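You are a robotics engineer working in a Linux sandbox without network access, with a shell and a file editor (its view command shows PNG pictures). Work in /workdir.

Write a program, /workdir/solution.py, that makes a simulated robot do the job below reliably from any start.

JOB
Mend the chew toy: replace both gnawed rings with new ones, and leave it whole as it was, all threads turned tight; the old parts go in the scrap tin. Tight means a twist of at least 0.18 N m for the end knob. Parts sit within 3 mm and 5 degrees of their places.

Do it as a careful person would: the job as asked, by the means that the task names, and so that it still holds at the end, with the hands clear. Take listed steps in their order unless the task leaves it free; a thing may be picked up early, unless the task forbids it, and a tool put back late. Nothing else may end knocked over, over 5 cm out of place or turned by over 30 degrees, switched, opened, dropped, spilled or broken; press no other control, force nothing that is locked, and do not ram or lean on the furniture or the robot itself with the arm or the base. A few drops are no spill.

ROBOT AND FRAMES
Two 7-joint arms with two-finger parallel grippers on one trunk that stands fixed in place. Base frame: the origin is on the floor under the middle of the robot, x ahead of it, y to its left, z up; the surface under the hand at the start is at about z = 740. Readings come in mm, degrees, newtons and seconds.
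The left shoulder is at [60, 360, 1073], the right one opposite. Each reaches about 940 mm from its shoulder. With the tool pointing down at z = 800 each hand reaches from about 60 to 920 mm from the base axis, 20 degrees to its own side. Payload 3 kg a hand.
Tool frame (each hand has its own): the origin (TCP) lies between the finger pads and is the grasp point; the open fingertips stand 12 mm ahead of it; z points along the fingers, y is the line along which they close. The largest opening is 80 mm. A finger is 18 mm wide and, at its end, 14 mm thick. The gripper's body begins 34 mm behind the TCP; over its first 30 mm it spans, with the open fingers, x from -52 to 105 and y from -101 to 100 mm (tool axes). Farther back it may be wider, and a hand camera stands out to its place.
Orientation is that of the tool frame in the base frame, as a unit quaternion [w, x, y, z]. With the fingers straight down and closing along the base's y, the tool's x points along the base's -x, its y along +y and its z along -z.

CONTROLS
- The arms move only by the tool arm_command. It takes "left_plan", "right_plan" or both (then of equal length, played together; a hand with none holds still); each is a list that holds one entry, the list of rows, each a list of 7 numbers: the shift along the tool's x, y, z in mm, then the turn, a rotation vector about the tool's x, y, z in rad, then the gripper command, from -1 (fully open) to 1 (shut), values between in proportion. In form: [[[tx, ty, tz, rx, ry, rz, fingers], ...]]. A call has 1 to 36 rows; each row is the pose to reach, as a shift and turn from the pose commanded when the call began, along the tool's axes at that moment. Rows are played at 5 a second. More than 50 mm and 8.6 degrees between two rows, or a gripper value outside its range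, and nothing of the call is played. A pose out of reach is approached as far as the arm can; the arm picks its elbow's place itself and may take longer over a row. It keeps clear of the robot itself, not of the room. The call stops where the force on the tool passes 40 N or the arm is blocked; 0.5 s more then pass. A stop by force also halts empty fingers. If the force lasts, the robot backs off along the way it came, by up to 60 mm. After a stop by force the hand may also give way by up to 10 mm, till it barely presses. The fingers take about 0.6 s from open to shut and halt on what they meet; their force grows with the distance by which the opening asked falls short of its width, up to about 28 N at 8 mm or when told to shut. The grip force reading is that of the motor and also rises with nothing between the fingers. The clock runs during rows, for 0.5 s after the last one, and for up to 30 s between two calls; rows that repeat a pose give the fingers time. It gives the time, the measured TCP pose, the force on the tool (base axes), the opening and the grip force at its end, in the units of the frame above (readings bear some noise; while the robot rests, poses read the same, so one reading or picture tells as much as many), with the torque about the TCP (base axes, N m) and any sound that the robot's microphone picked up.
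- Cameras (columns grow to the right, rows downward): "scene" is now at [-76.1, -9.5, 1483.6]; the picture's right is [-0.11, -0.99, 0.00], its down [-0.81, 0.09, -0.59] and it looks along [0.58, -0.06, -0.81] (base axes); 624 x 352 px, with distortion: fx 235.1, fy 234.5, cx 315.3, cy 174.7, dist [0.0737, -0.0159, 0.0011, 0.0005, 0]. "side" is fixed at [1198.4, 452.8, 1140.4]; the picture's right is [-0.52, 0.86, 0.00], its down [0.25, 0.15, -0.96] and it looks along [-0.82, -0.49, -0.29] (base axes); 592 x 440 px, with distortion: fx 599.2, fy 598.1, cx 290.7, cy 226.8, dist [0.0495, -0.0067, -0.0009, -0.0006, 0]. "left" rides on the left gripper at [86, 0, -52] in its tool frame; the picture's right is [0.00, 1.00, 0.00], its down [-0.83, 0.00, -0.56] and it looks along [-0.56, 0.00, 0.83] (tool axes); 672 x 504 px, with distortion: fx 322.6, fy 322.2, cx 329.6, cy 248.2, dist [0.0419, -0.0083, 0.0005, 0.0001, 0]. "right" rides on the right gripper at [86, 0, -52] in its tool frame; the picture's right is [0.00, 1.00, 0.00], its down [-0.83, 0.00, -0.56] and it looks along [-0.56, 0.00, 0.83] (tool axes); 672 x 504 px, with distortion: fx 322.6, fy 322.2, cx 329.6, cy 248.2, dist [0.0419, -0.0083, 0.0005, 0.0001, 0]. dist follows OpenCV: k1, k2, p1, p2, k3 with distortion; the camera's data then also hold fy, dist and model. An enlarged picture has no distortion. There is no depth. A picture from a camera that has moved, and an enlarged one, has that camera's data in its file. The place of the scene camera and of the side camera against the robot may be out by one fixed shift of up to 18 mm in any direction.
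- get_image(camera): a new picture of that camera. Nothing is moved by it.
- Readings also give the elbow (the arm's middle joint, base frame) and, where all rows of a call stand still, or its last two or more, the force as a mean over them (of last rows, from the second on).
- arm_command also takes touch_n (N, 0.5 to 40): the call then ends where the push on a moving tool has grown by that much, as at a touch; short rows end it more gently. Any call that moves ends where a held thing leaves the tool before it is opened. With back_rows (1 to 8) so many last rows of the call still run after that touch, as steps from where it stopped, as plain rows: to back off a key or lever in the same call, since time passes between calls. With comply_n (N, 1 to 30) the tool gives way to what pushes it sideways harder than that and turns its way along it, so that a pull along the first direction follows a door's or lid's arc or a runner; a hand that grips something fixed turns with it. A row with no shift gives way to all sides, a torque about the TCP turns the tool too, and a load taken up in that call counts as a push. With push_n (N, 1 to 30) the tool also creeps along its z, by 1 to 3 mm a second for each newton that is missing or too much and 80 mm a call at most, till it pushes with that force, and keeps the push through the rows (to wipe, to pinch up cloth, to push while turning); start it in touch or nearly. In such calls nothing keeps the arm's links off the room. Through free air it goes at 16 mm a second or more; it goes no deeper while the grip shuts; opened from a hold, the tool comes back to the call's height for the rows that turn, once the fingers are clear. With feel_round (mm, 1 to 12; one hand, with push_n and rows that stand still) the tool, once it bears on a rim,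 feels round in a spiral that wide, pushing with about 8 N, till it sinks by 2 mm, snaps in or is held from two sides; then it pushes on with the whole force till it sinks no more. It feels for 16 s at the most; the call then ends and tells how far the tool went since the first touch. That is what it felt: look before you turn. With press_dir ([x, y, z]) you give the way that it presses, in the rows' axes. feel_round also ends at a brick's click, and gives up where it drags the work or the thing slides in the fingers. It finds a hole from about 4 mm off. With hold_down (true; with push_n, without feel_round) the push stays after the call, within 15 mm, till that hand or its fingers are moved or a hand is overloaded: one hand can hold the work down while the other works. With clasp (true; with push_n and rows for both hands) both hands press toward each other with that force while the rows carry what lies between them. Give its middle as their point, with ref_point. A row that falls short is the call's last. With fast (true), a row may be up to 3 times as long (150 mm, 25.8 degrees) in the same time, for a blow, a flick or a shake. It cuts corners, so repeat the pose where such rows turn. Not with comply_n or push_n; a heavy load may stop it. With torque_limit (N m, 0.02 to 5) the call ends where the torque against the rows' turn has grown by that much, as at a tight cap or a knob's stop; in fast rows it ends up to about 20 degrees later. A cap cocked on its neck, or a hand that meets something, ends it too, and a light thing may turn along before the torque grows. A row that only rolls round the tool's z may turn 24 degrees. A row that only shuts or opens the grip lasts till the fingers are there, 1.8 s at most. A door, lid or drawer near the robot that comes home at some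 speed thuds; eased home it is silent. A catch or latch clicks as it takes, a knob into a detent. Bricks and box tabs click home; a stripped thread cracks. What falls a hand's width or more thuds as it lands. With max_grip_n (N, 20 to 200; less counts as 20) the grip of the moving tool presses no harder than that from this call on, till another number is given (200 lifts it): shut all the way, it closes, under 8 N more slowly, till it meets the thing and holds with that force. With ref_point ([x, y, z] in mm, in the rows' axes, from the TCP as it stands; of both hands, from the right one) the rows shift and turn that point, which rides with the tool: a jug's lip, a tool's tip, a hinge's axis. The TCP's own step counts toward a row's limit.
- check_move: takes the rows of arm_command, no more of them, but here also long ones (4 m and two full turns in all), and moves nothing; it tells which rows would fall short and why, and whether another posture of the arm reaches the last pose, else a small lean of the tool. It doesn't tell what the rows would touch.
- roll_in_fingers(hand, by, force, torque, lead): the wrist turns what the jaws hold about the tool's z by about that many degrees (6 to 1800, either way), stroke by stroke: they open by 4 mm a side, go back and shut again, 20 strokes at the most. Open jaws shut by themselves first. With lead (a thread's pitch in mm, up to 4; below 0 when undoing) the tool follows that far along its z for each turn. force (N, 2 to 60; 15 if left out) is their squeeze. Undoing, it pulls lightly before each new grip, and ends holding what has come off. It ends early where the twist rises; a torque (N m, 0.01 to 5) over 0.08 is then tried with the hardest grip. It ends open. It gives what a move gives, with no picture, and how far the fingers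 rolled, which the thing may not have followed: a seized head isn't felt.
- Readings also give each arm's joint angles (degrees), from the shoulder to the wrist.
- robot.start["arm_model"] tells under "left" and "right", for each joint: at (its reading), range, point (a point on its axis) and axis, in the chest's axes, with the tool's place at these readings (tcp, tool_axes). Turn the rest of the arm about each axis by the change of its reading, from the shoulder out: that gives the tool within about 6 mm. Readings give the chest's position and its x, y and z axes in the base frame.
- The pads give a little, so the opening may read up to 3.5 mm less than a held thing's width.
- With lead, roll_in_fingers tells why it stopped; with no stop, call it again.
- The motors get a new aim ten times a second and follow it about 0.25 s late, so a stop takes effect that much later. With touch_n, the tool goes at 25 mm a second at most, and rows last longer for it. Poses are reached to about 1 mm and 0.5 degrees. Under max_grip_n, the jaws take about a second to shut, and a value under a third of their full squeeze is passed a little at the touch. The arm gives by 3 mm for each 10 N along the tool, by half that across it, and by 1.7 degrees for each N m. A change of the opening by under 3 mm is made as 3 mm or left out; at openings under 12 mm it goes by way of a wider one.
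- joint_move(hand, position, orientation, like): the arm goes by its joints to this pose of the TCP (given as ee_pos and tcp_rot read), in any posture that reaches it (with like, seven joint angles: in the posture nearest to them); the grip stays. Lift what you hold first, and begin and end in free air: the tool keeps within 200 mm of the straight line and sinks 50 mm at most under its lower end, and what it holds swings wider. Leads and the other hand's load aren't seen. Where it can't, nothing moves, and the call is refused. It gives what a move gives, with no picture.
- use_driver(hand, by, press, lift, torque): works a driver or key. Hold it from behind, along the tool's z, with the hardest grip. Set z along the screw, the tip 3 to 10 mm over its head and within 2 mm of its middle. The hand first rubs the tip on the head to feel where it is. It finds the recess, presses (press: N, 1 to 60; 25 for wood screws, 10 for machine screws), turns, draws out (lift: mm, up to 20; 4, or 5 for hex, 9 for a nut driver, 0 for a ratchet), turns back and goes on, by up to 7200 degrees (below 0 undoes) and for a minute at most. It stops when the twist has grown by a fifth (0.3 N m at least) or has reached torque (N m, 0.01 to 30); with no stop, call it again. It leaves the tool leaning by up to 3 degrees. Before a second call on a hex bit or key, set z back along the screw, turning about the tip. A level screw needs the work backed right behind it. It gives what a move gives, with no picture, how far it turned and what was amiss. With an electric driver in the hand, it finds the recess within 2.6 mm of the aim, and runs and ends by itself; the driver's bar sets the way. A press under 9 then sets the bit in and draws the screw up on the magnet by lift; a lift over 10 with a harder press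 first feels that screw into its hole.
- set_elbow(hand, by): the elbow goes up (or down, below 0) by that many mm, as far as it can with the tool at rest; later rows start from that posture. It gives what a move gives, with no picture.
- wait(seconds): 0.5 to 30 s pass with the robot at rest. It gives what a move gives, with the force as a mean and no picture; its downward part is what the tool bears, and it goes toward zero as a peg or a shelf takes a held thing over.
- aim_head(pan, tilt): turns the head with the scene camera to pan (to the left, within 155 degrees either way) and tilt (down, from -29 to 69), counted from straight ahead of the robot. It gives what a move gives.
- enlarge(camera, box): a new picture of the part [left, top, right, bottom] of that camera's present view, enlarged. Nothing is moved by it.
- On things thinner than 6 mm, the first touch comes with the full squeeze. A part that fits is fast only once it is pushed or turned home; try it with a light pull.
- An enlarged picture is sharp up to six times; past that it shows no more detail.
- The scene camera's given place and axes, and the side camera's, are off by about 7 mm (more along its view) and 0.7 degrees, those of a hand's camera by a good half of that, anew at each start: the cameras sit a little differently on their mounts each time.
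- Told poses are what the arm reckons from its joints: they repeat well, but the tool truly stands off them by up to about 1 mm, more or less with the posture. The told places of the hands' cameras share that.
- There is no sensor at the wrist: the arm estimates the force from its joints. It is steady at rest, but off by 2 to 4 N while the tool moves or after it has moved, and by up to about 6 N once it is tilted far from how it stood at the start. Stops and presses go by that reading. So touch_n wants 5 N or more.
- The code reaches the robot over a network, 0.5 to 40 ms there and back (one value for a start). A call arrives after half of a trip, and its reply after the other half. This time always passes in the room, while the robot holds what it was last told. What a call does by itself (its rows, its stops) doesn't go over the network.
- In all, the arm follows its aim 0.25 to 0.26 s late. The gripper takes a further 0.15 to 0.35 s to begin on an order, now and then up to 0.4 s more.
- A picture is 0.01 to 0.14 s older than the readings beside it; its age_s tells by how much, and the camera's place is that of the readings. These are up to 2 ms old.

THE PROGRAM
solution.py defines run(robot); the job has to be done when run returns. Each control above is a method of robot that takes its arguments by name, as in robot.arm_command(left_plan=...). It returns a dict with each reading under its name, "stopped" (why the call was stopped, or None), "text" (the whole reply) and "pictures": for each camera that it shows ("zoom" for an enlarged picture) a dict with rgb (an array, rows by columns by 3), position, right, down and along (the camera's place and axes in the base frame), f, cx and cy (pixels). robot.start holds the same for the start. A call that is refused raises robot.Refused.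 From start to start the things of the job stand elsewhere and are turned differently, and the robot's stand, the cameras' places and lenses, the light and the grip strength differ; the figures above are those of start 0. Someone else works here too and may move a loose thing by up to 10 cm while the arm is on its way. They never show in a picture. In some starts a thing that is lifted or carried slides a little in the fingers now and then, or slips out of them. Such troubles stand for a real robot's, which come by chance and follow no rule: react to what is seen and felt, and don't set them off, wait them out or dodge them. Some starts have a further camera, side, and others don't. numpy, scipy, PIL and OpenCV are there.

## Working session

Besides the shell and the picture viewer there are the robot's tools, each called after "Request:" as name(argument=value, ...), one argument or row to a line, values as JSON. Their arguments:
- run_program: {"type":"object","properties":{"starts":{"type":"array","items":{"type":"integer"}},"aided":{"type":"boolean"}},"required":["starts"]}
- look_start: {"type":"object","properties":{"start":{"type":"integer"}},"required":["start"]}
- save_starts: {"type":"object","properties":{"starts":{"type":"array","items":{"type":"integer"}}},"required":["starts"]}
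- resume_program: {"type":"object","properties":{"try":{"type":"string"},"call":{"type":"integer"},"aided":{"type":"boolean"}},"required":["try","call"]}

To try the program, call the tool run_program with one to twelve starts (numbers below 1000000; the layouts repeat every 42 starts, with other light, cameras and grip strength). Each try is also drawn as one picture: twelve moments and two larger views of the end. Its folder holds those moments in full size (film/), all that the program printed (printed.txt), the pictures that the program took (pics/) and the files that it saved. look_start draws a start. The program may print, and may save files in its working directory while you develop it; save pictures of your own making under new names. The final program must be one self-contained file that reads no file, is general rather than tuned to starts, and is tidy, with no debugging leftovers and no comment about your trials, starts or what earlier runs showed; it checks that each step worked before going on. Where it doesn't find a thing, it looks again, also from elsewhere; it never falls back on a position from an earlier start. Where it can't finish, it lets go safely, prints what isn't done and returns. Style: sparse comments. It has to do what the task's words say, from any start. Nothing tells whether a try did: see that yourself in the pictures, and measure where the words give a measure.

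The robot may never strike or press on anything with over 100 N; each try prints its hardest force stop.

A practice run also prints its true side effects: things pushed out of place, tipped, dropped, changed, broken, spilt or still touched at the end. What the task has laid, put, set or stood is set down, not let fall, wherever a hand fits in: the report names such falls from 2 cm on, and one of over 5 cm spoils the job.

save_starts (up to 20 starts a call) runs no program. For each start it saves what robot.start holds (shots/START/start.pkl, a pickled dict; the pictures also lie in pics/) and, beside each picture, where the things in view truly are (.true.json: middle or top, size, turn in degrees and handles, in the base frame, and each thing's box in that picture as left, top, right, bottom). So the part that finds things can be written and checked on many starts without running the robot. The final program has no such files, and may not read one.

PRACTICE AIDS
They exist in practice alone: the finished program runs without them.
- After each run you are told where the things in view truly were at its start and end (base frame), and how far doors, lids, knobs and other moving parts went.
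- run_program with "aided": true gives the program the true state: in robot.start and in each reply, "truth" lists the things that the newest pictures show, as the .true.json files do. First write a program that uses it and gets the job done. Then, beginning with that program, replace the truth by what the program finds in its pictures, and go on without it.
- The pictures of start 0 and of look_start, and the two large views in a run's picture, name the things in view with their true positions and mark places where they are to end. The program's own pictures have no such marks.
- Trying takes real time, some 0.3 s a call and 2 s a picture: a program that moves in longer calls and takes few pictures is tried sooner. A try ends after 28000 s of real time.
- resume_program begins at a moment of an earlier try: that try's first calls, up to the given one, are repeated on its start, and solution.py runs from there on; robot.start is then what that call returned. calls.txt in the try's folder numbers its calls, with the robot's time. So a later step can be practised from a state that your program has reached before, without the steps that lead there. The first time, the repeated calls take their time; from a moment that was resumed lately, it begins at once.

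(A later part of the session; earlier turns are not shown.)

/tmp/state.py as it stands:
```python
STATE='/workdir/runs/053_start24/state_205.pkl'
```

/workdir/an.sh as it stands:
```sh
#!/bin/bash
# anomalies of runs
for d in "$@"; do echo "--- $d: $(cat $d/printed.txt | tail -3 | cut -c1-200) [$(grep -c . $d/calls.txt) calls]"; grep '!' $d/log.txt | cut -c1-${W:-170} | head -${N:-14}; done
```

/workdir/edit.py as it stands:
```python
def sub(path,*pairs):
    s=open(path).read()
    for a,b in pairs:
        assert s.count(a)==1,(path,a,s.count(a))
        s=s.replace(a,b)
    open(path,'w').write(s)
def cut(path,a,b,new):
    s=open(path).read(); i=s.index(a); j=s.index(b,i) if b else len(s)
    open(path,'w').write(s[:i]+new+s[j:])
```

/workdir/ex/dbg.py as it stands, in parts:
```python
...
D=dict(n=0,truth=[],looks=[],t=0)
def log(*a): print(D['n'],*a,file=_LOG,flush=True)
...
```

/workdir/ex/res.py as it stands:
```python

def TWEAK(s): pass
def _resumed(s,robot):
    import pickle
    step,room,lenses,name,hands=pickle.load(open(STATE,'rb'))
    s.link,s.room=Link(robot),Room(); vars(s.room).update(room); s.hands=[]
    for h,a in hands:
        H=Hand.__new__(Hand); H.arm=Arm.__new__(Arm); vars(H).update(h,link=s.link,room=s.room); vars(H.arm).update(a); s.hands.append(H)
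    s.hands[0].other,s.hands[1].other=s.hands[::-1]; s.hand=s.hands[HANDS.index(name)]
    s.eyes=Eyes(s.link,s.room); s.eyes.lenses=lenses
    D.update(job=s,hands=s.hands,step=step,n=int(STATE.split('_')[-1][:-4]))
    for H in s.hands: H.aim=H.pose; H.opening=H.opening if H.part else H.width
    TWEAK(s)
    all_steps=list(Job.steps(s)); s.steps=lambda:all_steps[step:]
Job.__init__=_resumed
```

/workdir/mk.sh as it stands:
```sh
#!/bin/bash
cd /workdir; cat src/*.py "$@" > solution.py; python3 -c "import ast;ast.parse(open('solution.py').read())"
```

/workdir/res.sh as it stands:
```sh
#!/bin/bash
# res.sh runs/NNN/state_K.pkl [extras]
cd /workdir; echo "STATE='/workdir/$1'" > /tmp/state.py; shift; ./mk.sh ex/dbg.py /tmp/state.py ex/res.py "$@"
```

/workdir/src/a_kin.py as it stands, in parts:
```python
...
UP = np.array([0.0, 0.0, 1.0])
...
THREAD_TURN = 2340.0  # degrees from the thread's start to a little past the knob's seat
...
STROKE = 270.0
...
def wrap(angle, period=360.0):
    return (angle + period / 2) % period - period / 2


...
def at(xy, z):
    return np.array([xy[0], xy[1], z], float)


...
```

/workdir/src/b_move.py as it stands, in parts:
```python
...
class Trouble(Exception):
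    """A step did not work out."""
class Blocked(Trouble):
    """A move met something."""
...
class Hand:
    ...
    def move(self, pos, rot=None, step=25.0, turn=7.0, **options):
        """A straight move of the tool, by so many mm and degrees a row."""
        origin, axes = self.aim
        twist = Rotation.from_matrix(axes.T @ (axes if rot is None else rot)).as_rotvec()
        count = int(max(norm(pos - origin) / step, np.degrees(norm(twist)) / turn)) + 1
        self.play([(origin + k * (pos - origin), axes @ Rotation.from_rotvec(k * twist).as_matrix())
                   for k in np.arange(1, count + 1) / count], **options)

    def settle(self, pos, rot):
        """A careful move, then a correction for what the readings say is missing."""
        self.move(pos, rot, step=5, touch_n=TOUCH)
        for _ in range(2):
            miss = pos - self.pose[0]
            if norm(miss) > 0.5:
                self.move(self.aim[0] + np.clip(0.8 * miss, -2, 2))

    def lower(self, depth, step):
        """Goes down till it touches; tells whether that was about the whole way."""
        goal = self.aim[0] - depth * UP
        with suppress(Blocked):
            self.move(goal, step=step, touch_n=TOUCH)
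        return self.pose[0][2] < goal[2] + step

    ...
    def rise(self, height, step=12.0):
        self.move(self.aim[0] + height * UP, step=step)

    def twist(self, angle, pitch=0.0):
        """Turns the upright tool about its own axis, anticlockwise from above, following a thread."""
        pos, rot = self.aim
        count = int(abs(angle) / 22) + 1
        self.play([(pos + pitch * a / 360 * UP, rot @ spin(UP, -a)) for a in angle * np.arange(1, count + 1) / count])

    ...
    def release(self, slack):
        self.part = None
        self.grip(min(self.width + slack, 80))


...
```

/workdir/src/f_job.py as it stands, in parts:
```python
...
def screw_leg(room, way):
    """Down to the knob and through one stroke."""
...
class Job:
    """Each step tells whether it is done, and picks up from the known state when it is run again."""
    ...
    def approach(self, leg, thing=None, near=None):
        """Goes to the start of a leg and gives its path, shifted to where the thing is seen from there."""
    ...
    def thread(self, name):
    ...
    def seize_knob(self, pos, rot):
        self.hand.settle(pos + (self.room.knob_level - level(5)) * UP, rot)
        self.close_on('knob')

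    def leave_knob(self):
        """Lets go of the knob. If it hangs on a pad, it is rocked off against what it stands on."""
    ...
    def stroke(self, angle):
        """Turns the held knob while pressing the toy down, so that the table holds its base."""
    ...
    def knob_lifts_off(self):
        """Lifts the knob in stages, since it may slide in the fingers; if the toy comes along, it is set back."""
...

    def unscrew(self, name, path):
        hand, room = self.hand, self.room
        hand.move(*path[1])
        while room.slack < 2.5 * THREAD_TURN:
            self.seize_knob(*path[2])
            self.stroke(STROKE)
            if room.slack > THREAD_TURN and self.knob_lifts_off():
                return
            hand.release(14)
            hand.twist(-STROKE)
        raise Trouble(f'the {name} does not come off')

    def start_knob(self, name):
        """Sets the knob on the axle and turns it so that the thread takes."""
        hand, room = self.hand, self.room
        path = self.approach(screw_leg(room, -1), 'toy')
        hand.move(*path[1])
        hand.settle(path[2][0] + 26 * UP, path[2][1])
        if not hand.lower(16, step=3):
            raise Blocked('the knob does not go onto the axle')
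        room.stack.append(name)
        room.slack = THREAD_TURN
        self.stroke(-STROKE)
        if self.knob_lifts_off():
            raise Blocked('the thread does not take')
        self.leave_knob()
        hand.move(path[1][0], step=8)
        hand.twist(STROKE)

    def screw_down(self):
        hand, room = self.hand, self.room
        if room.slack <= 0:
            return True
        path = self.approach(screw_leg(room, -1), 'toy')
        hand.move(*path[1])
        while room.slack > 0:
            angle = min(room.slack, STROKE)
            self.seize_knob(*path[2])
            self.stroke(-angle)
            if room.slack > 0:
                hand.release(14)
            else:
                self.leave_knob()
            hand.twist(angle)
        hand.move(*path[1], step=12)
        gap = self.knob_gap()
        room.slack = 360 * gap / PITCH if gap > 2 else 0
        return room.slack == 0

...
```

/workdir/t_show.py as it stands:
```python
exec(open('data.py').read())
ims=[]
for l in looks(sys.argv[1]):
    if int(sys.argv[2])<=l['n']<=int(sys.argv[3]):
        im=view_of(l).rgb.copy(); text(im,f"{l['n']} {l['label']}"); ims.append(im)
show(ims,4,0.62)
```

```bash
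cd /workdir && for d in runs/079_*; do echo "$(basename $d) $(grep band $d/log.txt | awk '{printf "%s ",$3}') | $(grep ' grip ' $d/log.txt | grep -E 'knob|gnawed|treat' | awk '{printf "%s:%s/%s ", substr($4,1,1), $(NF-1), $NF}')"; done; W=140 N=30 ./an.sh runs/079_* | grep -v 'slide gnawed.*1[123]\. \]\|posture off'
```

```text
079_start110 810.4 811.2 811.8 812.7 810.0 817.4  | k:56.7/25.0 g:42.8/9.3 g:43.1/11.8 t:42.5/9.0 t:42.8/8.2 
079_start112 810.4 811.5 811.9 812.5 809.5 815.0  | k:56.4/36.1 g:41.3/14.0 g:41.9/15.2 t:41.6/12.3 t:42.4/16.0 
079_start113 808.8 809.3 809.4 810.1 810.9 817.4  | k:56.4/26.3 g:41.9/15.2 g:42.2/13.0 t:41.9/12.8 t:42.5/15.3 
079_start114 813.5 813.6 815.1 816.3 810.7 818.6  | k:56.9/28.8 g:42.1/12.3 g:41.8/11.8 t:42.5/12.2 t:42.5/14.6 
079_start115 809.8 810.0 809.9 810.5 809.0 815.7  | k:56.4/32.0 g:42.4/12.1 g:42.4/10.8 t:42.2/9.4 t:42.4/10.7 
079_start116 807.7 807.6 807.6 807.1 811.3 817.0  | k:57.1/37.8 g:42.7/14.8 g:41.9/11.5 t:43.0/14.6 t:42.1/10.3 
079_start117 810.1 810.9 811.3 813.0 807.8 814.7  | k:56.5/23.7 g:43.2/10.3 g:42.5/7.7 t:43.4/10.7 t:43.4/11.1 
079_start118 813.0 813.8 815.0 816.4 811.6 819.3  | k:56.2/33.3 g:42.5/16.1 g:42.5/16.2 t:42.5/12.5 t:42.2/12.2 t:42.5/15.0 
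079_start119 812.3 812.3 813.6 814.1 811.4 819.0  | k:56.3/43.2 g:41.9/16.2 g:41.9/13.3 t:41.9/11.2 t:42.5/12.5 
079_start120 809.7 810.4 811.2 811.7 810.0 816.2  | k:56.5/31.0 g:42.6/15.0 g:42.6/14.4 t:42.9/13.9 t:42.0/11.1 t:42.0/10.1 
079_start121 813.8 814.1 814.9 817.1 811.0 817.4  | k:56.4/37.6 g:42.0/10.7 g:42.8/14.6 t:42.4/13.0 t:42.0/10.1 
079_start122 811.3 810.7 811.6 812.8 812.0 819.1  | k:57.0/28.0 g:42.8/9.9 g:42.8/10.7 t:42.4/8.7 t:42.1/8.9 
--- runs/079_start110: The chew toy is mended. [458 calls]
285 !  slide knob arm_command [ -0.7   0.3 -17.9   0. ] [ -0.7   0.  -22.6   0. ]
288 !  # arm_command | stopped in row 5 (left hand): the force on the tool changed by as much as was asked; the commanded pose now lies on t
288 !! TROUBLE in bring : the left hand met something < bring start_knob settle move play
289 !  moved chew toy axle [596.0, 105.0, 797.0] [596.0, 105.0, 815.0] arm_command ['persist', 'back_off', 'rise', 'move']
290 !  moved chew toy axle [596.0, 105.0, 815.0] [596.0, 105.0, 797.0] arm_command ['bring', 'park', 'approach', 'carry']
293 !  # arm_command | stopped in row 9 (left hand): the force on the tool changed by as much as was asked; the commanded pose now lies on t
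--- runs/079_start112: The chew toy is mended. [436 calls]
129 !  # arm_command | stopped in row 16 (left hand): the held thing left the tool; the commanded pose is now the measured one | []
129 !  slack 42.9 0.0
130 !! TROUBLE in check_load : the part left the fingers < check_load
--- runs/079_start113: The chew toy is mended. [442 calls]
56 !  slide knob arm_command [ 0.1  1.3 -2.2  0. ] [-1.9  0.4 -0.6  0. ]
76 !  slide knob arm_command [ 2.6  1.3 -1.7  0. ] [-0.5  0.9 -1.2  0. ]
106 !  slide knob arm_command [ 1.4  1.3 -0.9  0. ] [-1.1  0.2 -0.4  0. ]
170 !  # arm_command | stopped in row 10 (left hand): the force on the tool changed by as much as was asked; the commanded pose now lies on 
333 !  slide knob arm_command [-1.1 -0.3 -2.2  0. ] [ 0.6  1.8 -2.2  0. ]
395 !  slide knob arm_command [-0.4 -0.8 -2.5  0. ] [ 2.1  0.1 -2.7  0. ]
--- runs/079_start114: The chew toy is mended. [448 calls]
265 !! TROUBLE in approach : the knob does not stay put < approach spot
272 !! TROUBLE in approach : the knob does not stay put < approach spot
--- runs/079_start115: The chew toy is mended. [443 calls]
--- runs/079_start116: The chew toy is mended. [462 calls]
87 !  slide knob arm_command [-0.1 -2.1 -2.1  0. ] [ 2.3 -0.3 -2.5  0. ]
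290 !! TROUBLE in approach : the knob does not stay put < approach spot
347 !  slide knob arm_command [ 1.   0.7 -3.1  0. ] [ 0.3 -2.1 -2.5  0. ]
412 !  slide knob arm_command [ 1.5  1.  -2.9  0. ] [-1.4 -0.3 -3.   0. ]
--- runs/079_start117: The chew toy is mended. [432 calls]
287 !  # arm_command | stopped in row 6 (left hand): the force on the tool changed by as much as was asked; the commanded pose now lies on t
--- runs/079_start118: The chew toy is mended. [467 calls]
--- runs/079_start119: The chew toy is mended. [480 calls]
202 !  # arm_command | stopped in row 10 (left hand): the force on the tool changed by as much as was asked; the commanded pose now lies on 
--- runs/079_start120: The chew toy is mended. [487 calls]
147 !  # arm_command | stopped in row 8 (left hand): the held thing left the tool; the commanded pose is now the measured one | []
147 !  slack 47.3 0.1
148 !! TROUBLE in check_load : the part left the fingers < check_load
152 !  note nub 2 False 0.40 0.33  nub ri [636, 146, 777] y-77 t0 | nub ri [637, 145, 833] y-77 t0
313 !  slide nub 2 arm_command [ 2.8  0.4 -9.1  0. ] [  1.9   0.1 -11.8   3. ]
--- runs/079_start121: The chew toy is mended. [470 calls]
178 !  # arm_command | stopped in row 10 (left hand): the force on the tool changed by as much as was asked; the commanded pose now lies on 
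214 !  slack 43.6 0.3
--- runs/079_start122: The chew toy is mended. [463 calls]
```

```bash
cd /workdir && awk '$1>=276 && $1<=312' runs/079_start110/log.txt | cut -c1-210; echo; grep -E 'note knob|stay put' runs/079_start114/log.txt runs/079_start116/log.txt | cut -c10-170; grep -E '^11[0-9] ' runs/079_start110/log.txt | cut -c1-150
```

```text
280    note knob True 1.00 [651.6 -14.4   0. ] end kn [652, -14, 755] y-3 t0
280       at left [652.2 -14.1 807.1] heading -100 clear [55.3]
285 !  slide knob arm_command [ -0.7   0.3 -17.9   0. ] [ -0.7   0.  -22.6   0. ]
285       carried [-44. -50. 900.  15.] hazard 11.5 strain [4.] off 1 [ 38.7  24.3 -17.8 112.3  10.3  44.8  51.3]
286    note toy True 1.00 [596.1 104.8   0. ] chew t [596, 105, 797] y-152 t0
286       at left [631.4 130.6 906.6] heading -144 clear [145.5]
288 !  # arm_command | stopped in row 5 (left hand): the force on the tool changed by as much as was asked; the commanded pose now lies on the row's line, as far along as the tool got | []
288 !! TROUBLE in bring : the left hand met something < bring start_knob settle move play
288 == back_off t 428.7 [595.9 104.2 887.3] 55.2
289 !  moved chew toy axle [596.0, 105.0, 797.0] [596.0, 105.0, 815.0] arm_command ['persist', 'back_off', 'rise', 'move']
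289 == bring knob axle t 429.8
290 !  moved chew toy axle [596.0, 105.0, 815.0] [596.0, 105.0, 797.0] arm_command ['bring', 'park', 'approach', 'carry']
290       carried [-36.2   0.  900.   15. ] hazard 14.9 strain [3.4] off 1 [33.4 59.7 -6.2 64.9  6.4 55.8 26.4]
290       at left [726.7 -15.6 806.8] heading 180 clear [80.]
291    vacant True [672.  -15.9]
293 !  # arm_command | stopped in row 9 (left hand): the force on the tool changed by as much as was asked; the commanded pose now lies on the row's line, as far along as the tool got | []
293       lowered False [  0.5  -0.4 -29.6] [0. 0. 0.]
295    clings False
297    note knob True 1.00 [672.5 -15.8   0. ] end kn [672, -16, 755] y-79 t0
297 == bring knob axle t 441.8
302    note knob True 1.00 0.25 [671.8 -14.9   0. ] end kn [672, -16, 755] y-79 t0
302       at left [672.  -16.  807.3] heading 170 clear [50.1]
308       carried [  9.9 -50.  835.   13. ] hazard 8.1 strain [2.8] off 1 [-22.7  39.8  52.7 105.6 -38.6  54.9  47.2]
309    note toy True 1.00 [596.6 105.1   0. ] chew t [596, 105, 797] y-152 t0
309       at left [640.9 105.  906.4] heading 180 clear [144.3]
312       lowered True [ -0.7   0.5 -15.8] [-0.3  0.4  0.3]

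start114/log.txt:125    note knob True 1.00 [506.2  72.9   0. ] end kn [506, 73, 755] y132 t0
start114/log.txt:265    note knob True 0.94 [550.   25.6   0. ] end kn [556, 17, 755] y130 t0
start114/log.txt:265 !! TROUBLE in approach : the knob does not stay put < approach spot
start114/log.txt:272    note knob True 1.00 [574.   -2.5   0. ] end kn [573, -2, 755] y129 t0
start114/log.txt:272 !! TROUBLE in approach : the knob does not stay put < approach spot
start114/log.txt:275    note knob True 1.00 0.24 [573.7  -1.5   0. ] end kn [573, -2, 755] y129 t0
start116/log.txt:136    note knob True 1.00 [423.4  34.2   0. ] end kn [422, 33, 755] y77 t0
start116/log.txt:290    note knob True 0.77 [505.2  12.8   0. ] end kn [504, 11, 755] y77 t0
start116/log.txt:290 !! TROUBLE in approach : the knob does not stay put < approach spot
start116/log.txt:294    note knob True 1.00 0.27 [505.1  11.8   0. ] end kn [504, 11, 755] y77 t0
113       twist 266.0 T 0.2 F [-0.2 -1.3 10. ] p [593.9 104.8 865.5] aim [592.2 104.9 860.2]
115    band 810.4 [592.9 104.9 866.2] chew t [594, 105, 797] y-151 t0 | end kn [593, 105, 866] y105 t0
117    band 811.2 [593.  104.5 874.5] chew t [594, 104, 797] y-151 t0 | end kn [593, 105, 874] y105 t0
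119    band 811.8 [593.  104.6 888. ] chew t [594, 104, 797] y-151 t0 | end kn [593, 105, 887] y105 t0
```

```bash
cd /workdir && python3 t_show.py 079_start110 278 300 2>&1 | tail -3
```

```text
  File "/workdir/mont.py", line 3, in mont
    h=max(i.shape[0] for i in ims);w=max(i.shape[1] for i in ims)
ValueError: max() iterable argument is empty
```

View /workdir/v/a.jpg

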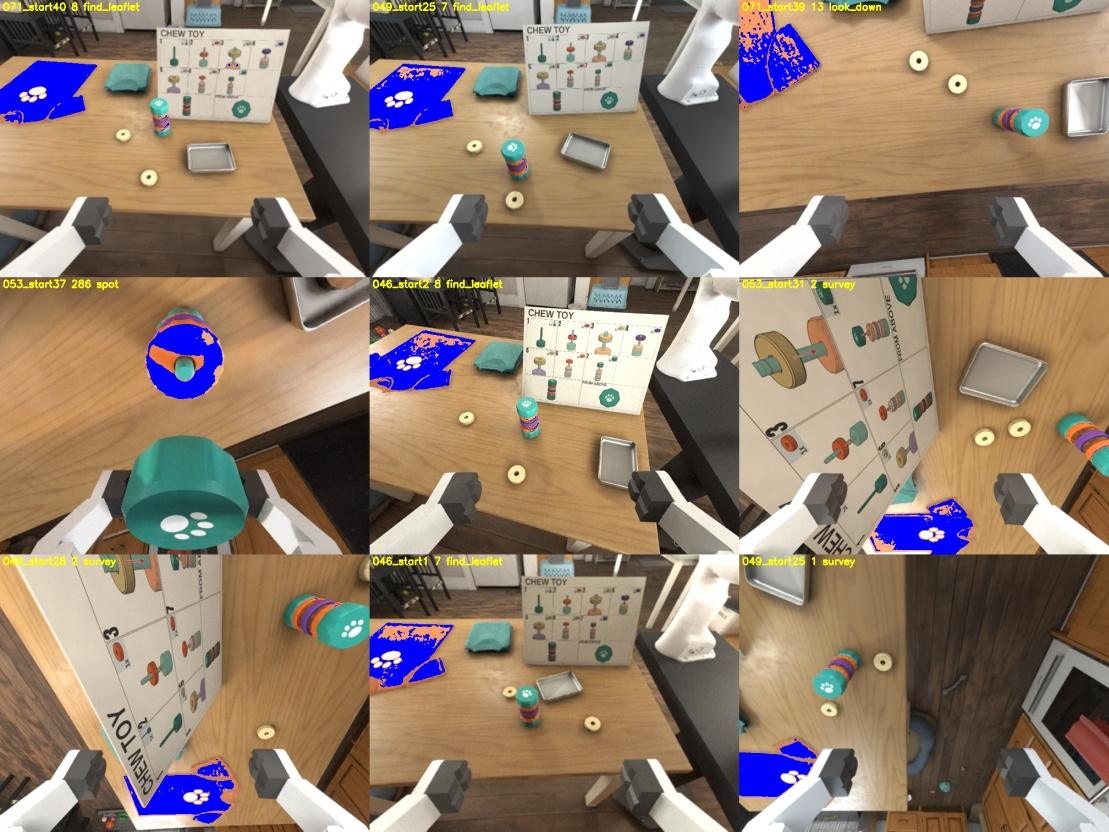

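```bash
cd /workdir && cat > /tmp/e.py <<'EOF'
from edit import *
cut('src/f_job.py',"    def start_knob(self, name):","    def screw_down(self):",'''    def start_knob(self, name):
        """Sets the knob on the axle and starts its thread. Even a knob that only touched down may have caught."""
        hand, room, angle = self.hand, self.room, 0.0
        path = self.approach(screw_leg(room, -1), 'toy')
        hand.move(*path[1])
        with suppress(Blocked):
            hand.settle(path[2][0] + 26 * UP, path[2][1])
            angle = STROKE * hand.lower(16, step=3)
        room.stack.append(name)
        room.slack = THREAD_TURN
        if angle:
            self.stroke(-angle)
        if self.knob_lifts_off():
            raise Blocked('the thread does not take')
        self.leave_knob()
        hand.move(path[1][0], step=8)
        hand.twist(angle)

''')
EOF
PYTHONPATH=. python3 /tmp/e.py && cat > ex/tmp.py <<'EOF'

def TWEAK(s):
    h=s.hand=s.hands[0]; h.part='knob'; h.opening=0; h.tilt=0; s.room.slack=2430
    log('> lifts',s.knob_lifts_off(),s.room.stack)
    h.release(14); h.twist(-STROKE); h.rise(35)
    steps=list(Job.steps(s)); Job.steps=lambda s:steps[:2]
EOF
./res.sh runs/078_start110/state_12.pkl ex/tmp.py && echo ok
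```

```text
ok
```

Request:
resume_program(
  try="078_start110",
  call=107,
  aided=true,
)

```text
start 110: the program ran to its end; ended at 422 s after 216 calls; force stops 0; side effects: none; picture: runs/080_start110/film.png
truly, at the start (base frame, mm): chew toy axle middle [592.0, 104.0, 797.0], turned -165.0 degrees; nub ring middle [592.0, 104.0, 777.0], turned -165.0 degrees; new treat ring middle [526.0, -57.0, 747.0], turned -150.0 degrees; spacer ring middle [592.0, 104.0, 805.0], turned -165.0 degrees; new treat ring middle [762.0, -94.0, 747.0], turned 50.0 degrees; nub ring middle [592.0, 104.0, 833.0], turned -165.0 degrees; end knob middle [592.0, 104.0, 855.0], turned -165.0 degrees; gnawed ring middle [592.0, 104.0, 791.0], turned -165.0 degrees; gnawed ring middle [592.0, 104.0, 819.0], turned -165.0 degrees; scrap top [356.0, 46.0, 744.0], turned 174.0 degrees; leaflet middle [502.0, -231.0, 873.0], turned 174.0 degrees; scrap tin middle [356.0, 46.0, 751.0], turned 174.0 degrees
truly, at the end (base frame, mm): chew toy axle middle [593.0, 104.0, 797.0], turned 114.0 degrees; nub ring middle [594.0, 104.0, 777.0], turned 114.0 degrees; new treat ring middle [526.0, -57.0, 747.0], turned -150.0 degrees; spacer ring middle [594.0, 104.0, 805.0], turned 114.0 degrees; new treat ring middle [762.0, -94.0, 747.0], turned 50.0 degrees; nub ring middle [594.0, 104.0, 833.0], turned 114.0 degrees; end knob middle [593.0, 104.0, 865.0], turned 11.0 degrees; gnawed ring middle [594.0, 104.0, 791.0], turned 114.0 degrees; gnawed ring middle [594.0, 104.0, 819.0], turned 114.0 degrees; scrap top [356.0, 46.0, 744.0], turned 174.0 degrees; leaflet middle [502.0, -231.0, 873.0], turned 174.0 degrees
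Not done, since the knob does not come off: move knob to the table
```

```bash
cd /workdir && cut -c1-175 runs/080_start110/log.txt | head -44; grep band runs/080_start110/log.txt | tail -12 | cut -c1-150;  grep twist runs/080_start110/log.txt | tail -8 | cut -c1-150
```

```text
13    band 811.1 [592.4 104.7 866.3] chew t [593, 105, 797] y-150 t0 | end kn [593, 104, 866] y105 t0
14 !  slide knob arm_command [ 0.6  0.7 -0.3  0. ] [-0.4  0.  -8.8  0. ]
15    band 811.2 [592.9 104.6 873.8] chew t [593, 105, 797] y-150 t0 | end kn [593, 105, 865] y105 t0
17    band 823.9 [592.5 104.  887.9] chew t [593, 104, 811] y-150 t0 | end kn [593, 104, 879] y105 t0
18 !  # arm_command | stopped in row 7 (left hand): the force on the tool changed by as much as was asked; the commanded pose now lies on the row's line, as far along as the t
18       lowered False [  0.3   0.3 -14. ] [0. 0. 0.]
18 > lifts False ['nub 1', 'gnawed 1', 'spacer', 'gnawed 2', 'nub 2', 'knob']
21 == bring knob table t 166.7
23    note toy True 1.00 [593.1 104.3   0. ] chew t [593, 105, 797] y-150 t0
23       at left [547.5 104.5 907.4] heading 0 clear [161.8]
31       twist 266.0 T 0.09 F [ 1.3 -0.4  8.2] p [593.6 103.8 865.3] aim [592.6 104.7 860.6]
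33    band 811.8 [592.9 104.  866.2] chew t [593, 105, 798] y117 t0 | end kn [593, 105, 866] y13 t0
35    band 821.3 [592.8 104.2 875.4] chew t [593, 105, 807] y117 t0 | end kn [593, 105, 875] y13 t0
36       lowered True [ 0.3  0.1 -7.2] [-0.  -0.   0.3]
37 !  moved chew toy axle [593.0, 105.0, 800.0] [593.0, 105.0, 797.0] arm_command ['take', 'unscrew', 'release', 'grip']
46       twist 266.0 T -0.08 F [-1.2  0.2  9.1] p [593.3 103.6 865.1] aim [592.5 104.4 860.5]
48    band 809.7 [592.5 103.8 866. ] chew t [593, 104, 798] y25 t0 | end kn [593, 104, 866] y-79 t0
50    band 819.1 [593.2 103.7 874.1] chew t [593, 104, 806] y25 t0 | end kn [593, 104, 874] y-79 t0
51       lowered True [ 0.   0.5 -6.5] [0.3 0.  0. ]
60       twist 266.0 T -0.11 F [-0.7  1.6 10.5] p [593.2 104.5 866.2] aim [592.2 104.9 861.2]
62    band 811.5 [592.9 104.6 866.5] chew t [593, 105, 798] y-65 t0 | end kn [593, 105, 865] y-169 t0
64    band 820.0 [593.1 104.8 875.1] chew t [593, 105, 806] y-65 t0 | end kn [593, 105, 874] y-169 t0
65       lowered True [-0.2 -0.1 -7.3] [-0.2  0.4 -0.1]
75       twist 266.0 T -0.04 F [0.9 1.  9. ] p [592.9 105.5 866.4] aim [591.7 105.2 861.1]
77    band 811.7 [592.9 104.5 866.4] chew t [593, 105, 797] y-155 t0 | end kn [593, 105, 865] y101 t0
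79    band 821.7 [592.7 104.9 875.7] chew t [593, 105, 806] y-155 t0 | end kn [593, 105, 874] y101 t0
80       lowered True [ 0.7 -0.7 -8. ] [ 0.3 -0.1 -0.2]
88       twist 266.0 T -0.17 F [0.8 1.9 8.9] p [593.5 103.4 866.3] aim [592.9 104.5 861.8]
90    band 811.9 [592.9 104.5 866.4] chew t [593, 105, 797] y115 t0 | end kn [593, 105, 865] y11 t0
92    band 819.5 [593.4 104.1 874.9] chew t [593, 104, 806] y115 t0 | end kn [593, 104, 873] y11 t0
93       lowered True [-0.2  0.  -7.2] [ 0.1 -0.2 -0.2]
103       twist 266.0 T -0.03 F [-0.8  0.   6.5] p [593.7 104.  866.6] aim [593.3 104.2 862.2]
105    band 811.2 [593.5 104.  866.7] chew t [594, 105, 797] y24 t0 | end kn [594, 105, 865] y-79 t0
107    band 819.3 [593.4 103.8 875. ] chew t [594, 105, 805] y24 t0 | end kn [594, 105, 873] y-79 t0
108       lowered True [-0.1  0.1 -6.8] [-0.2 -0.2  0.1]
116       twist 266.0 T -0.07 F [-0.1  2.   9.6] p [594.1 103.9 866.3] aim [592.9 104.4 861.9]
118    band 810.5 [592.6 104.3 866.7] chew t [593, 105, 797] y-65 t0 | end kn [593, 105, 865] y-169 t0
120    band 818.6 [592.6 104.2 874.9] chew t [593, 105, 805] y-65 t0 | end kn [593, 105, 873] y-169 t0
121       lowered True [ 0.8  0.7 -7. ] [0.3 0.6 0. ]
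130       twist 266.0 T -0.27 F [-1.2  0.  10.6] p [592.5 104.3 866.2] aim [592.1 104.7 861.3]
132    band 810.3 [592.4 103.9 866.4] chew t [593, 104, 797] y-155 t0 | end kn [593, 104, 865] y101 t0
134    band 820.2 [593.2 104.8 874.8] chew t [593, 105, 805] y-155 t0 | end kn [593, 105, 873] y101 t0
135       lowered True [ 0.1 -1.  -6.5] [ 0.2 -0.5  0.4]
146       twist 266.0 T -0.26 F [ 0.9  0.6 10.4] p [593.9 104.5 865.6] aim [592.7 104.5 860.4]
132    band 810.3 [592.4 103.9 866.4] chew t [593, 104, 797] y-155 t0 | end kn [593, 104, 865] y101 t0
134    band 820.2 [593.2 104.8 874.8] chew t [593, 105, 805] y-155 t0 | end kn [593, 105, 873] y101 t0
148    band 813.3 [592.5 104.8 866.6] chew t [593, 105, 798] y114 t0 | end kn [593, 105, 866] y11 t0
150    band 820.4 [593.  104.5 874.6] chew t [593, 105, 806] y114 t0 | end kn [593, 105, 874] y11 t0
162    band 810.5 [593.  104.3 866.7] chew t [593, 105, 798] y24 t0 | end kn [593, 105, 866] y-79 t0
164    band 817.2 [593.7 103.9 874.5] chew t [594, 104, 805] y25 t0 | end kn [594, 104, 873] y-79 t0
175    band 809.5 [593.1 104.1 866.4] chew t [593, 104, 797] y-65 t0 | end kn [593, 104, 865] y-169 t0
177    band 818.1 [592.7 103.9 874.8] chew t [593, 104, 805] y-65 t0 | end kn [593, 104, 873] y-169 t0
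188    band 810.0 [593.3 103.8 866.3] chew t [594, 104, 797] y-156 t0 | end kn [594, 104, 865] y101 t0
190    band 819.4 [593.4 104.3 875.2] chew t [593, 104, 806] y-156 t0 | end kn [593, 104, 874] y101 t0
202    band 811.5 [592.9 104.  866.7] chew t [593, 104, 798] y114 t0 | end kn [593, 104, 866] y11 t0
204    band 819.6 [593.  104.2 874.6] chew t [593, 104, 805] y114 t0 | end kn [593, 104, 873] y11 t0
103       twist 266.0 T -0.03 F [-0.8  0.   6.5] p [593.7 104.  866.6] aim [593.3 104.2 862.2]
116       twist 266.0 T -0.07 F [-0.1  2.   9.6] p [594.1 103.9 866.3] aim [592.9 104.4 861.9]
130       twist 266.0 T -0.27 F [-1.2  0.  10.6] p [592.5 104.3 866.2] aim [592.1 104.7 861.3]
146       twist 266.0 T -0.26 F [ 0.9  0.6 10.4] p [593.9 104.5 865.6] aim [592.7 104.5 860.4]
160       twist 266.0 T -0.02 F [-0.6 -0.6 10.8] p [593.  103.6 866. ] aim [592.2 104.5 861.6]
173       twist 266.0 T -0.1 F [-0.1  1.4  9.7] p [594.1 104.3 866.3] aim [592.9 104.4 861.8]
186       twist 266.0 T -0.18 F [-0.9 -1.   9.3] p [593.7 104.  866.2] aim [592.9 104.5 861.8]
200       twist 266.0 T -0.14 F [-0.3  2.4  9.2] p [593.8 105.1 865.9] aim [592.5 104.8 860.7]
```

```bash
cd /workdir && cat > ex/tmp.py <<'EOF'

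def rel():
    a,k=[[t for t in D['truth'] if n in t['name']][0] for n in ('axle','knob')]
    return f"rel {wrap(k['yaw']-a['yaw']):.0f} toy {a['yaw']:.0f} z {a['centre'][2]} {k['centre'][2]} tilt {k['tilt']}"
def TWEAK(s):
    h=s.hand=s.hands[0]; h.part='knob'; h.opening=0; h.tilt=0; s.room.slack=2430
    log('> lifts',s.knob_lifts_off(),s.room.stack)
    h.release(14); s.seize_knob(at(h.aim[0],857),h.aim[1]); log('>',rel())
    for a in (-30,-60,-90,90,60,30):
        s.stroke(a); log('>',a,rel())
    h.release(14); h.twist(-270); s.seize_knob(at(h.aim[0],857),h.aim[1])
    for a in (30,60,90):
        s.stroke(a); log('>',a,rel())
    log('> lifts',s.knob_lifts_off(),rel())
    Job.steps=lambda s:[]; Job.withdraw=lambda s:0
EOF
./res.sh runs/078_start110/state_12.pkl ex/tmp.py && echo ok
```

```text
ok
```

Request:
resume_program(
  try="078_start110",
  call=107,
  aided=true,
)

```text
start 110: the program ran to its end; ended at 217 s after 68 calls; force stops 0; side effects: ct end is still touched; picture: runs/081_start110/film.png
truly, at the start (base frame, mm): chew toy axle middle [592.0, 104.0, 797.0], turned -165.0 degrees; nub ring middle [592.0, 104.0, 777.0], turned -165.0 degrees; new treat ring middle [526.0, -57.0, 747.0], turned -150.0 degrees; spacer ring middle [592.0, 104.0, 805.0], turned -165.0 degrees; new treat ring middle [762.0, -94.0, 747.0], turned 50.0 degrees; nub ring middle [592.0, 104.0, 833.0], turned -165.0 degrees; end knob middle [592.0, 104.0, 855.0], turned -165.0 degrees; gnawed ring middle [592.0, 104.0, 791.0], turned -165.0 degrees; gnawed ring middle [592.0, 104.0, 819.0], turned -165.0 degrees; scrap top [356.0, 46.0, 744.0], turned 174.0 degrees; leaflet middle [502.0, -231.0, 873.0], turned 174.0 degrees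; scrap tin middle [356.0, 46.0, 751.0], turned 174.0 degrees
truly, at the end (base frame, mm): chew toy axle middle [594.0, 103.0, 797.0], turned -145.0 degrees; nub ring middle [594.0, 103.0, 777.0], turned -145.0 degrees; new treat ring middle [526.0, -57.0, 747.0], turned -150.0 degrees; spacer ring middle [594.0, 103.0, 805.0], turned -145.0 degrees; new treat ring middle [762.0, -94.0, 747.0], turned 50.0 degrees; nub ring middle [594.0, 103.0, 833.0], turned -145.0 degrees; end knob middle [594.0, 104.0, 906.0], turned -76.0 degrees; gnawed ring middle [594.0, 103.0, 791.0], turned -145.0 degrees; gnawed ring middle [594.0, 103.0, 819.0], turned -145.0 degrees; scrap top [356.0, 46.0, 744.0], turned 174.0 degrees; scrap tin middle [356.0, 46.0, 751.0], turned 174.0 degrees; leaflet middle [502.0, -231.0, 873.0], turned 174.0 degrees
The chew toy is mended.
```

```bash
cd /workdir && grep -E '>|!' runs/081_start110/log.txt | cut -c1-150
```

```text
14 !  slide knob arm_command [ 0.6  0.7 -0.3  0. ] [-0.3  0.1 -9.1  0. ]
18 !  # arm_command | stopped in row 8 (left hand): the force on the tool changed by as much as was asked; the commanded pose now lies on the row's li
18 > lifts False ['nub 1', 'gnawed 1', 'spacer', 'gnawed 2', 'nub 2', 'knob']
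21 > rel -105 toy -150 z 797.0 865.0 tilt 0
27 > -30 rel -136 toy -150 z 797.0 865.0 tilt 0
33 > -60 rel 164 toy -150 z 797.0 864.0 tilt 0
38 > -90 rel 74 toy -150 z 797.0 864.0 tilt 0
43 > 90 rel 164 toy -150 z 797.0 864.0 tilt 0
48 > 60 rel -136 toy -150 z 797.0 865.0 tilt 0
53 > 30 rel -107 toy -149 z 797.0 865.0 tilt 0
63 > 30 rel -78 toy -148 z 797.0 865.0 tilt 0
68 > 60 rel -20 toy -146 z 797.0 865.0 tilt 0
73 > 90 rel 69 toy -145 z 797.0 865.0 tilt 0
80 > lifts True rel 69 toy -145 z 797.0 906.0 tilt 0
```

```bash
cd /workdir && cat > /tmp/e.py <<'EOF'
from edit import *
cut('src/f_job.py',"    def unscrew(self, name, path):","    def start_knob(self, name):",'''    def unscrew(self, name, path):
        """A knob that hangs on the thread's very start is screwed in by a stroke, and then out again."""
        hand, room = self.hand, self.room
        hand.move(*path[1])
        for _ in range(24):
            self.seize_knob(*path[2])
            self.stroke(STROKE)
            if room.slack <= THREAD_TURN:
                hand.release(14)
                hand.twist(-STROKE)
            elif self.knob_lifts_off():
                return
            else:
                hand.release(14)
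                self.seize_knob(*path[-1])
                room.slack = THREAD_TURN
                self.stroke(-STROKE)
                hand.release(14)
        raise Trouble(f'the {name} does not come off')

''')
EOF
PYTHONPATH=. python3 /tmp/e.py && cat > ex/tmp.py <<'EOF'

def TWEAK(s):
    h=s.hand=s.hands[0]; h.part='knob'; h.opening=0; h.tilt=0; s.room.slack=2430
    log('> lifts',s.knob_lifts_off(),s.room.stack)
    h.release(14); h.twist(-STROKE); h.rise(35)
EOF
./res.sh runs/078_start110/state_12.pkl ex/tmp.py && echo ok
```

```text
ok
```

Request:
resume_program(
  try="078_start110",
  call=107,
  aided=true,
)

```text
start 110: the program ran to its end; ended at 676 s after 364 calls; force stops 0; side effects: none; picture: runs/082_start110/film.png
truly, at the start (base frame, mm): chew toy axle middle [592.0, 104.0, 797.0], turned -165.0 degrees; nub ring middle [592.0, 104.0, 777.0], turned -165.0 degrees; new treat ring middle [526.0, -57.0, 747.0], turned -150.0 degrees; spacer ring middle [592.0, 104.0, 805.0], turned -165.0 degrees; new treat ring middle [762.0, -94.0, 747.0], turned 50.0 degrees; nub ring middle [592.0, 104.0, 833.0], turned -165.0 degrees; end knob middle [592.0, 104.0, 855.0], turned -165.0 degrees; gnawed ring middle [592.0, 104.0, 791.0], turned -165.0 degrees; gnawed ring middle [592.0, 104.0, 819.0], turned -165.0 degrees; scrap top [356.0, 46.0, 744.0], turned 174.0 degrees; leaflet middle [502.0, -231.0, 873.0], turned 174.0 degrees; scrap tin middle [356.0, 46.0, 751.0], turned 174.0 degrees
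truly, at the end (base frame, mm): chew toy axle middle [596.0, 105.0, 797.0], turned 87.0 degrees; nub ring middle [597.0, 105.0, 777.0], turned 87.0 degrees; new treat ring middle [596.0, 105.0, 791.0], turned -168.0 degrees; spacer ring middle [596.0, 105.0, 805.0], turned 106.0 degrees; new treat ring middle [596.0, 105.0, 819.0], turned -59.0 degrees; nub ring middle [596.0, 105.0, 833.0], turned 84.0 degrees; end knob middle [596.0, 105.0, 855.0], turned -27.0 degrees; gnawed ring middle [359.0, 75.0, 751.0], turned 90.0 degrees; gnawed ring middle [353.0, 17.0, 751.0], turned 147.0 degrees; scrap top [356.0, 46.0, 744.0], turned 174.0 degrees; leaflet middle [502.0, -231.0, 873.0], turned 174.0 degrees
The chew toy is mended.
```

```bash
cd /workdir && grep -E '>|!|band' runs/082_start110/log.txt | cut -c1-150; ls runs/079_start110/*.pkl
```

```text
13    band 811.1 [592.4 104.7 866.3] chew t [593, 105, 797] y-150 t0 | end kn [593, 104, 866] y105 t0
14 !  slide knob arm_command [ 0.6  0.7 -0.3  0. ] [-0.3  0.  -9.8  0. ]
15    band 811.1 [592.9 104.7 874.8] chew t [593, 105, 797] y-150 t0 | end kn [593, 105, 865] y105 t0
17    band 823.3 [592.5 104.3 888.2] chew t [593, 104, 810] y-150 t0 | end kn [592, 104, 878] y105 t0
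18 !  # arm_command | stopped in row 7 (left hand): the force on the tool changed by as much as was asked; the commanded pose now lies on the row's li
18 > lifts False ['nub 1', 'gnawed 1', 'spacer', 'gnawed 2', 'nub 2', 'knob']
32    band 812.9 [592.9 105.1 866.4] chew t [593, 106, 797] y117 t0 | end kn [593, 106, 865] y13 t0
34    band 820.9 [593.3 105.  874.7] chew t [593, 106, 805] y117 t0 | end kn [593, 106, 873] y13 t0
62    band 811.2 [593.5 104.7 867.4] chew t [594, 105, 797] y115 t0 | end kn [594, 105, 865] y-77 t0
64    band 811.6 [593.8 104.9 874.6] chew t [594, 105, 797] y115 t0 | end kn [594, 105, 873] y-77 t0
66    band 811.8 [593.2 104.5 889.4] chew t [594, 105, 797] y115 t0 | end kn [593, 104, 887] y-77 t0
68    band 812.9 [593.  104.5 907.5] chew t [594, 105, 797] y115 t0 | end kn [593, 104, 906] y-77 t0
237    band 810.1 [595.5 104.7 865.9] chew t [596, 104, 797] y112 t0 | end kn [596, 104, 864] y-152 t0
239    band 816.5 [595.4 104.8 872.3] chew t [596, 104, 803] y112 t0 | end kn [596, 104, 870] y-152 t0
runs/079_start110/state_0.pkl
runs/079_start110/state_12.pkl
runs/079_start110/state_129.pkl
runs/079_start110/state_145.pkl
runs/079_start110/state_162.pkl
runs/079_start110/state_181.pkl
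runs/079_start110/state_196.pkl
runs/079_start110/state_215.pkl
runs/079_start110/state_233.pkl
runs/079_start110/state_254.pkl
runs/079_start110/state_275.pkl
runs/079_start110/state_456.pkl
```

```bash
cd /workdir && ./res.sh runs/079_start110/state_275.pkl && echo ok
```

```text
ok
```

Request:
resume_program(
  try="079_start110",
  call=275,
  aided=true,
)

```text
start 110: the program ran to its end; ended at 585 s after 143 calls; force stops 0; side effects: none; picture: runs/083_start110/film.png
truly, at the start (base frame, mm): chew toy axle middle [592.0, 104.0, 797.0], turned -165.0 degrees; nub ring middle [592.0, 104.0, 777.0], turned -165.0 degrees; new treat ring middle [526.0, -57.0, 747.0], turned -150.0 degrees; spacer ring middle [592.0, 104.0, 805.0], turned -165.0 degrees; new treat ring middle [762.0, -94.0, 747.0], turned 50.0 degrees; nub ring middle [592.0, 104.0, 833.0], turned -165.0 degrees; end knob middle [592.0, 104.0, 855.0], turned -165.0 degrees; gnawed ring middle [592.0, 104.0, 791.0], turned -165.0 degrees; gnawed ring middle [592.0, 104.0, 819.0], turned -165.0 degrees; scrap top [356.0, 46.0, 744.0], turned 174.0 degrees; leaflet middle [502.0, -231.0, 873.0], turned 174.0 degrees; scrap tin middle [356.0, 46.0, 751.0], turned 174.0 degrees
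truly, at the end (base frame, mm): chew toy axle middle [588.0, 105.0, 797.0], turned -152.0 degrees; nub ring middle [588.0, 105.0, 777.0], turned -152.0 degrees; new treat ring middle [587.0, 105.0, 791.0], turned -130.0 degrees; spacer ring middle [587.0, 105.0, 805.0], turned -131.0 degrees; new treat ring middle [587.0, 105.0, 819.0], turned 100.0 degrees; nub ring middle [588.0, 105.0, 833.0], turned -162.0 degrees; end knob middle [642.0, 42.0, 769.0], turned 86.0 degrees; gnawed ring middle [360.0, 75.0, 751.0], turned -175.0 degrees; gnawed ring middle [354.0, 18.0, 751.0], turned -115.0 degrees; scrap top [356.0, 46.0, 744.0], turned 174.0 degrees; leaflet middle [502.0, -231.0, 873.0], turned 174.0 degrees
Not done, since the toy is not to be seen: screw the knob on tight
```

```bash
cd /workdir && grep -E '>|!|band|==|gap' runs/083_start110/log.txt | cut -c1-150
```

```text
275 == bring knob axle t 0
287 !  slide knob arm_command [  0.5   0.1 -21.4   0. ] [  0.1  -0.1 -25.4   0. ]
290 !  # arm_command | stopped in row 5 (left hand): the force on the tool changed by as much as was asked; the commanded pose now lies on the row's l
291    band 811.1 [595.9 104.9 890.1] chew t [596, 105, 797] y-152 t0 | end kn [596, 105, 865] y-43 t0
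293    band 817.8 [595.9 105.4 896.4] chew t [596, 105, 803] y-152 t0 | end kn [596, 105, 871] y-43 t0
298 == screw_down t 436.6 [596.5 105.1 906.5] 69.1
300 !  note toy False 0.27  chew t [588, 105, 797] y-152 t0
302 !  note toy False   chew t [588, 105, 797] y-152 t0
304 !  note toy False 0.37 0.31  chew t [588, 105, 797] y-152 t0
309 !  note toy False 0.00  chew t [588, 105, 797] y-152 t0
311 !  note toy False 0.37 0.36 0.34  chew t [588, 105, 797] y-152 t0
313 !  note toy False   chew t [588, 105, 797] y-152 t0
316 !  note toy False 0.25  chew t [588, 105, 797] y-152 t0
318 !  note toy False 0.35 0.00  chew t [588, 105, 797] y-152 t0
318 !! TROUBLE in approach : the toy is not to be seen < approach spot
318 == back_off t 459.4 [ 565.6  -79.1 1138.1] 69.1
319 == bring knob axle t 460.9
319 == screw_down t 460.9 [ 565.5  -79.2 1138. ] 76.3
324 !  note toy False 0.26  chew t [588, 105, 797] y-152 t0
326 !  note toy False   chew t [588, 105, 797] y-152 t0
327 !  posture off by 12 [  8.6  -1.3  12.6 111.3  24.9  75.3  73.7] [20.9, -1.5, 0.6, 111.6, 24.5, 74.9, 73.8]
328 !  note toy False 0.30 0.30  chew t [588, 105, 797] y-152 t0
331 !  note toy False 0.00  chew t [588, 105, 797] y-152 t0
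333 !  note toy False   chew t [588, 105, 797] y-152 t0
335 !  note toy False   chew t [588, 105, 797] y-152 t0
340 !  note toy False 0.25  chew t [588, 105, 797] y-152 t0
342 !  note toy False 0.36 0.35  chew t [588, 105, 797] y-152 t0
342 !! TROUBLE in approach : the toy is not to be seen < approach spot
342 == back_off t 488.6 [ 565.6  -78.4 1138. ] 76.3
343 == bring knob axle t 489.8
343 == screw_down t 489.8 [ 565.8  -78.5 1137.8] 76.3
348 !  note toy False 0.28  chew t [588, 105, 797] y-152 t0
350 !  note toy False   chew t [588, 105, 797] y-152 t0
352 !  note toy False 0.30 0.29  chew t [588, 105, 797] y-152 t0
355 !  note toy False 0.00  chew t [588, 105, 797] y-152 t0
357 !  note toy False   chew t [588, 105, 797] y-152 t0
359 !  note toy False   chew t [588, 105, 797] y-152 t0
364 !  note toy False 0.00  chew t [588, 105, 797] y-152 t0
366 !  note toy False 0.37 0.34  chew t [588, 105, 797] y-152 t0
366 !! TROUBLE in approach : the toy is not to be seen < approach spot
366 == back_off t 518.8 [ 565.3  -78.7 1137.5] 76.3
367 == bring knob axle t 519.9
367 == screw_down t 519.9 [ 565.4  -78.5 1138. ] 76.3
372 !  note toy False 0.28  chew t [588, 105, 797] y-152 t0
374 !  note toy False   chew t [588, 105, 797] y-152 t0
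376 !  note toy False 0.29  chew t [588, 105, 797] y-152 t0
379 !  note toy False 0.00  chew t [588, 105, 797] y-152 t0
381 !  note toy False   chew t [588, 105, 797] y-152 t0
383 !  note toy False   chew t [588, 105, 797] y-152 t0
388 !  note toy False 0.00  chew t [588, 105, 797] y-152 t0
390 !  note toy False 0.36 0.00 0.00  chew t [588, 105, 797] y-152 t0
390 !! TROUBLE in approach : the toy is not to be seen < approach spot
390 == back_off t 549.5 [ 565.7  -78.3 1137.9] 76.3
391 == bring knob axle t 550.7
391 == screw_down t 550.7 [ 566.9  -78.1 1137.8] 76.3
396 !  note toy False 0.00  chew t [588, 105, 797] y-152 t0
398 !  note toy False   chew t [588, 105, 797] y-152 t0
400 !  note toy False 0.32 0.30  chew t [588, 105, 797] y-152 t0
403 !  note toy False 0.00  chew t [588, 105, 797] y-152 t0
405 !  note toy False   chew t [588, 105, 797] y-152 t0
407 !  note toy False   chew t [588, 105, 797] y-152 t0
412 !  note toy False 0.00  chew t [588, 105, 797] y-152 t0
414 !  note toy False 0.33 0.00  chew t [588, 105, 797] y-152 t0
414 !! TROUBLE in approach : the toy is not to be seen < approach spot
414 == back_off t 578.5 [ 565.7  -78.6 1137.3] 76.3
415 !! TROUBLE in persist : the toy is not to be seen < persist
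415 == withdraw t 579.6 [ 566.1  -78.6 1137. ] 76.3
```

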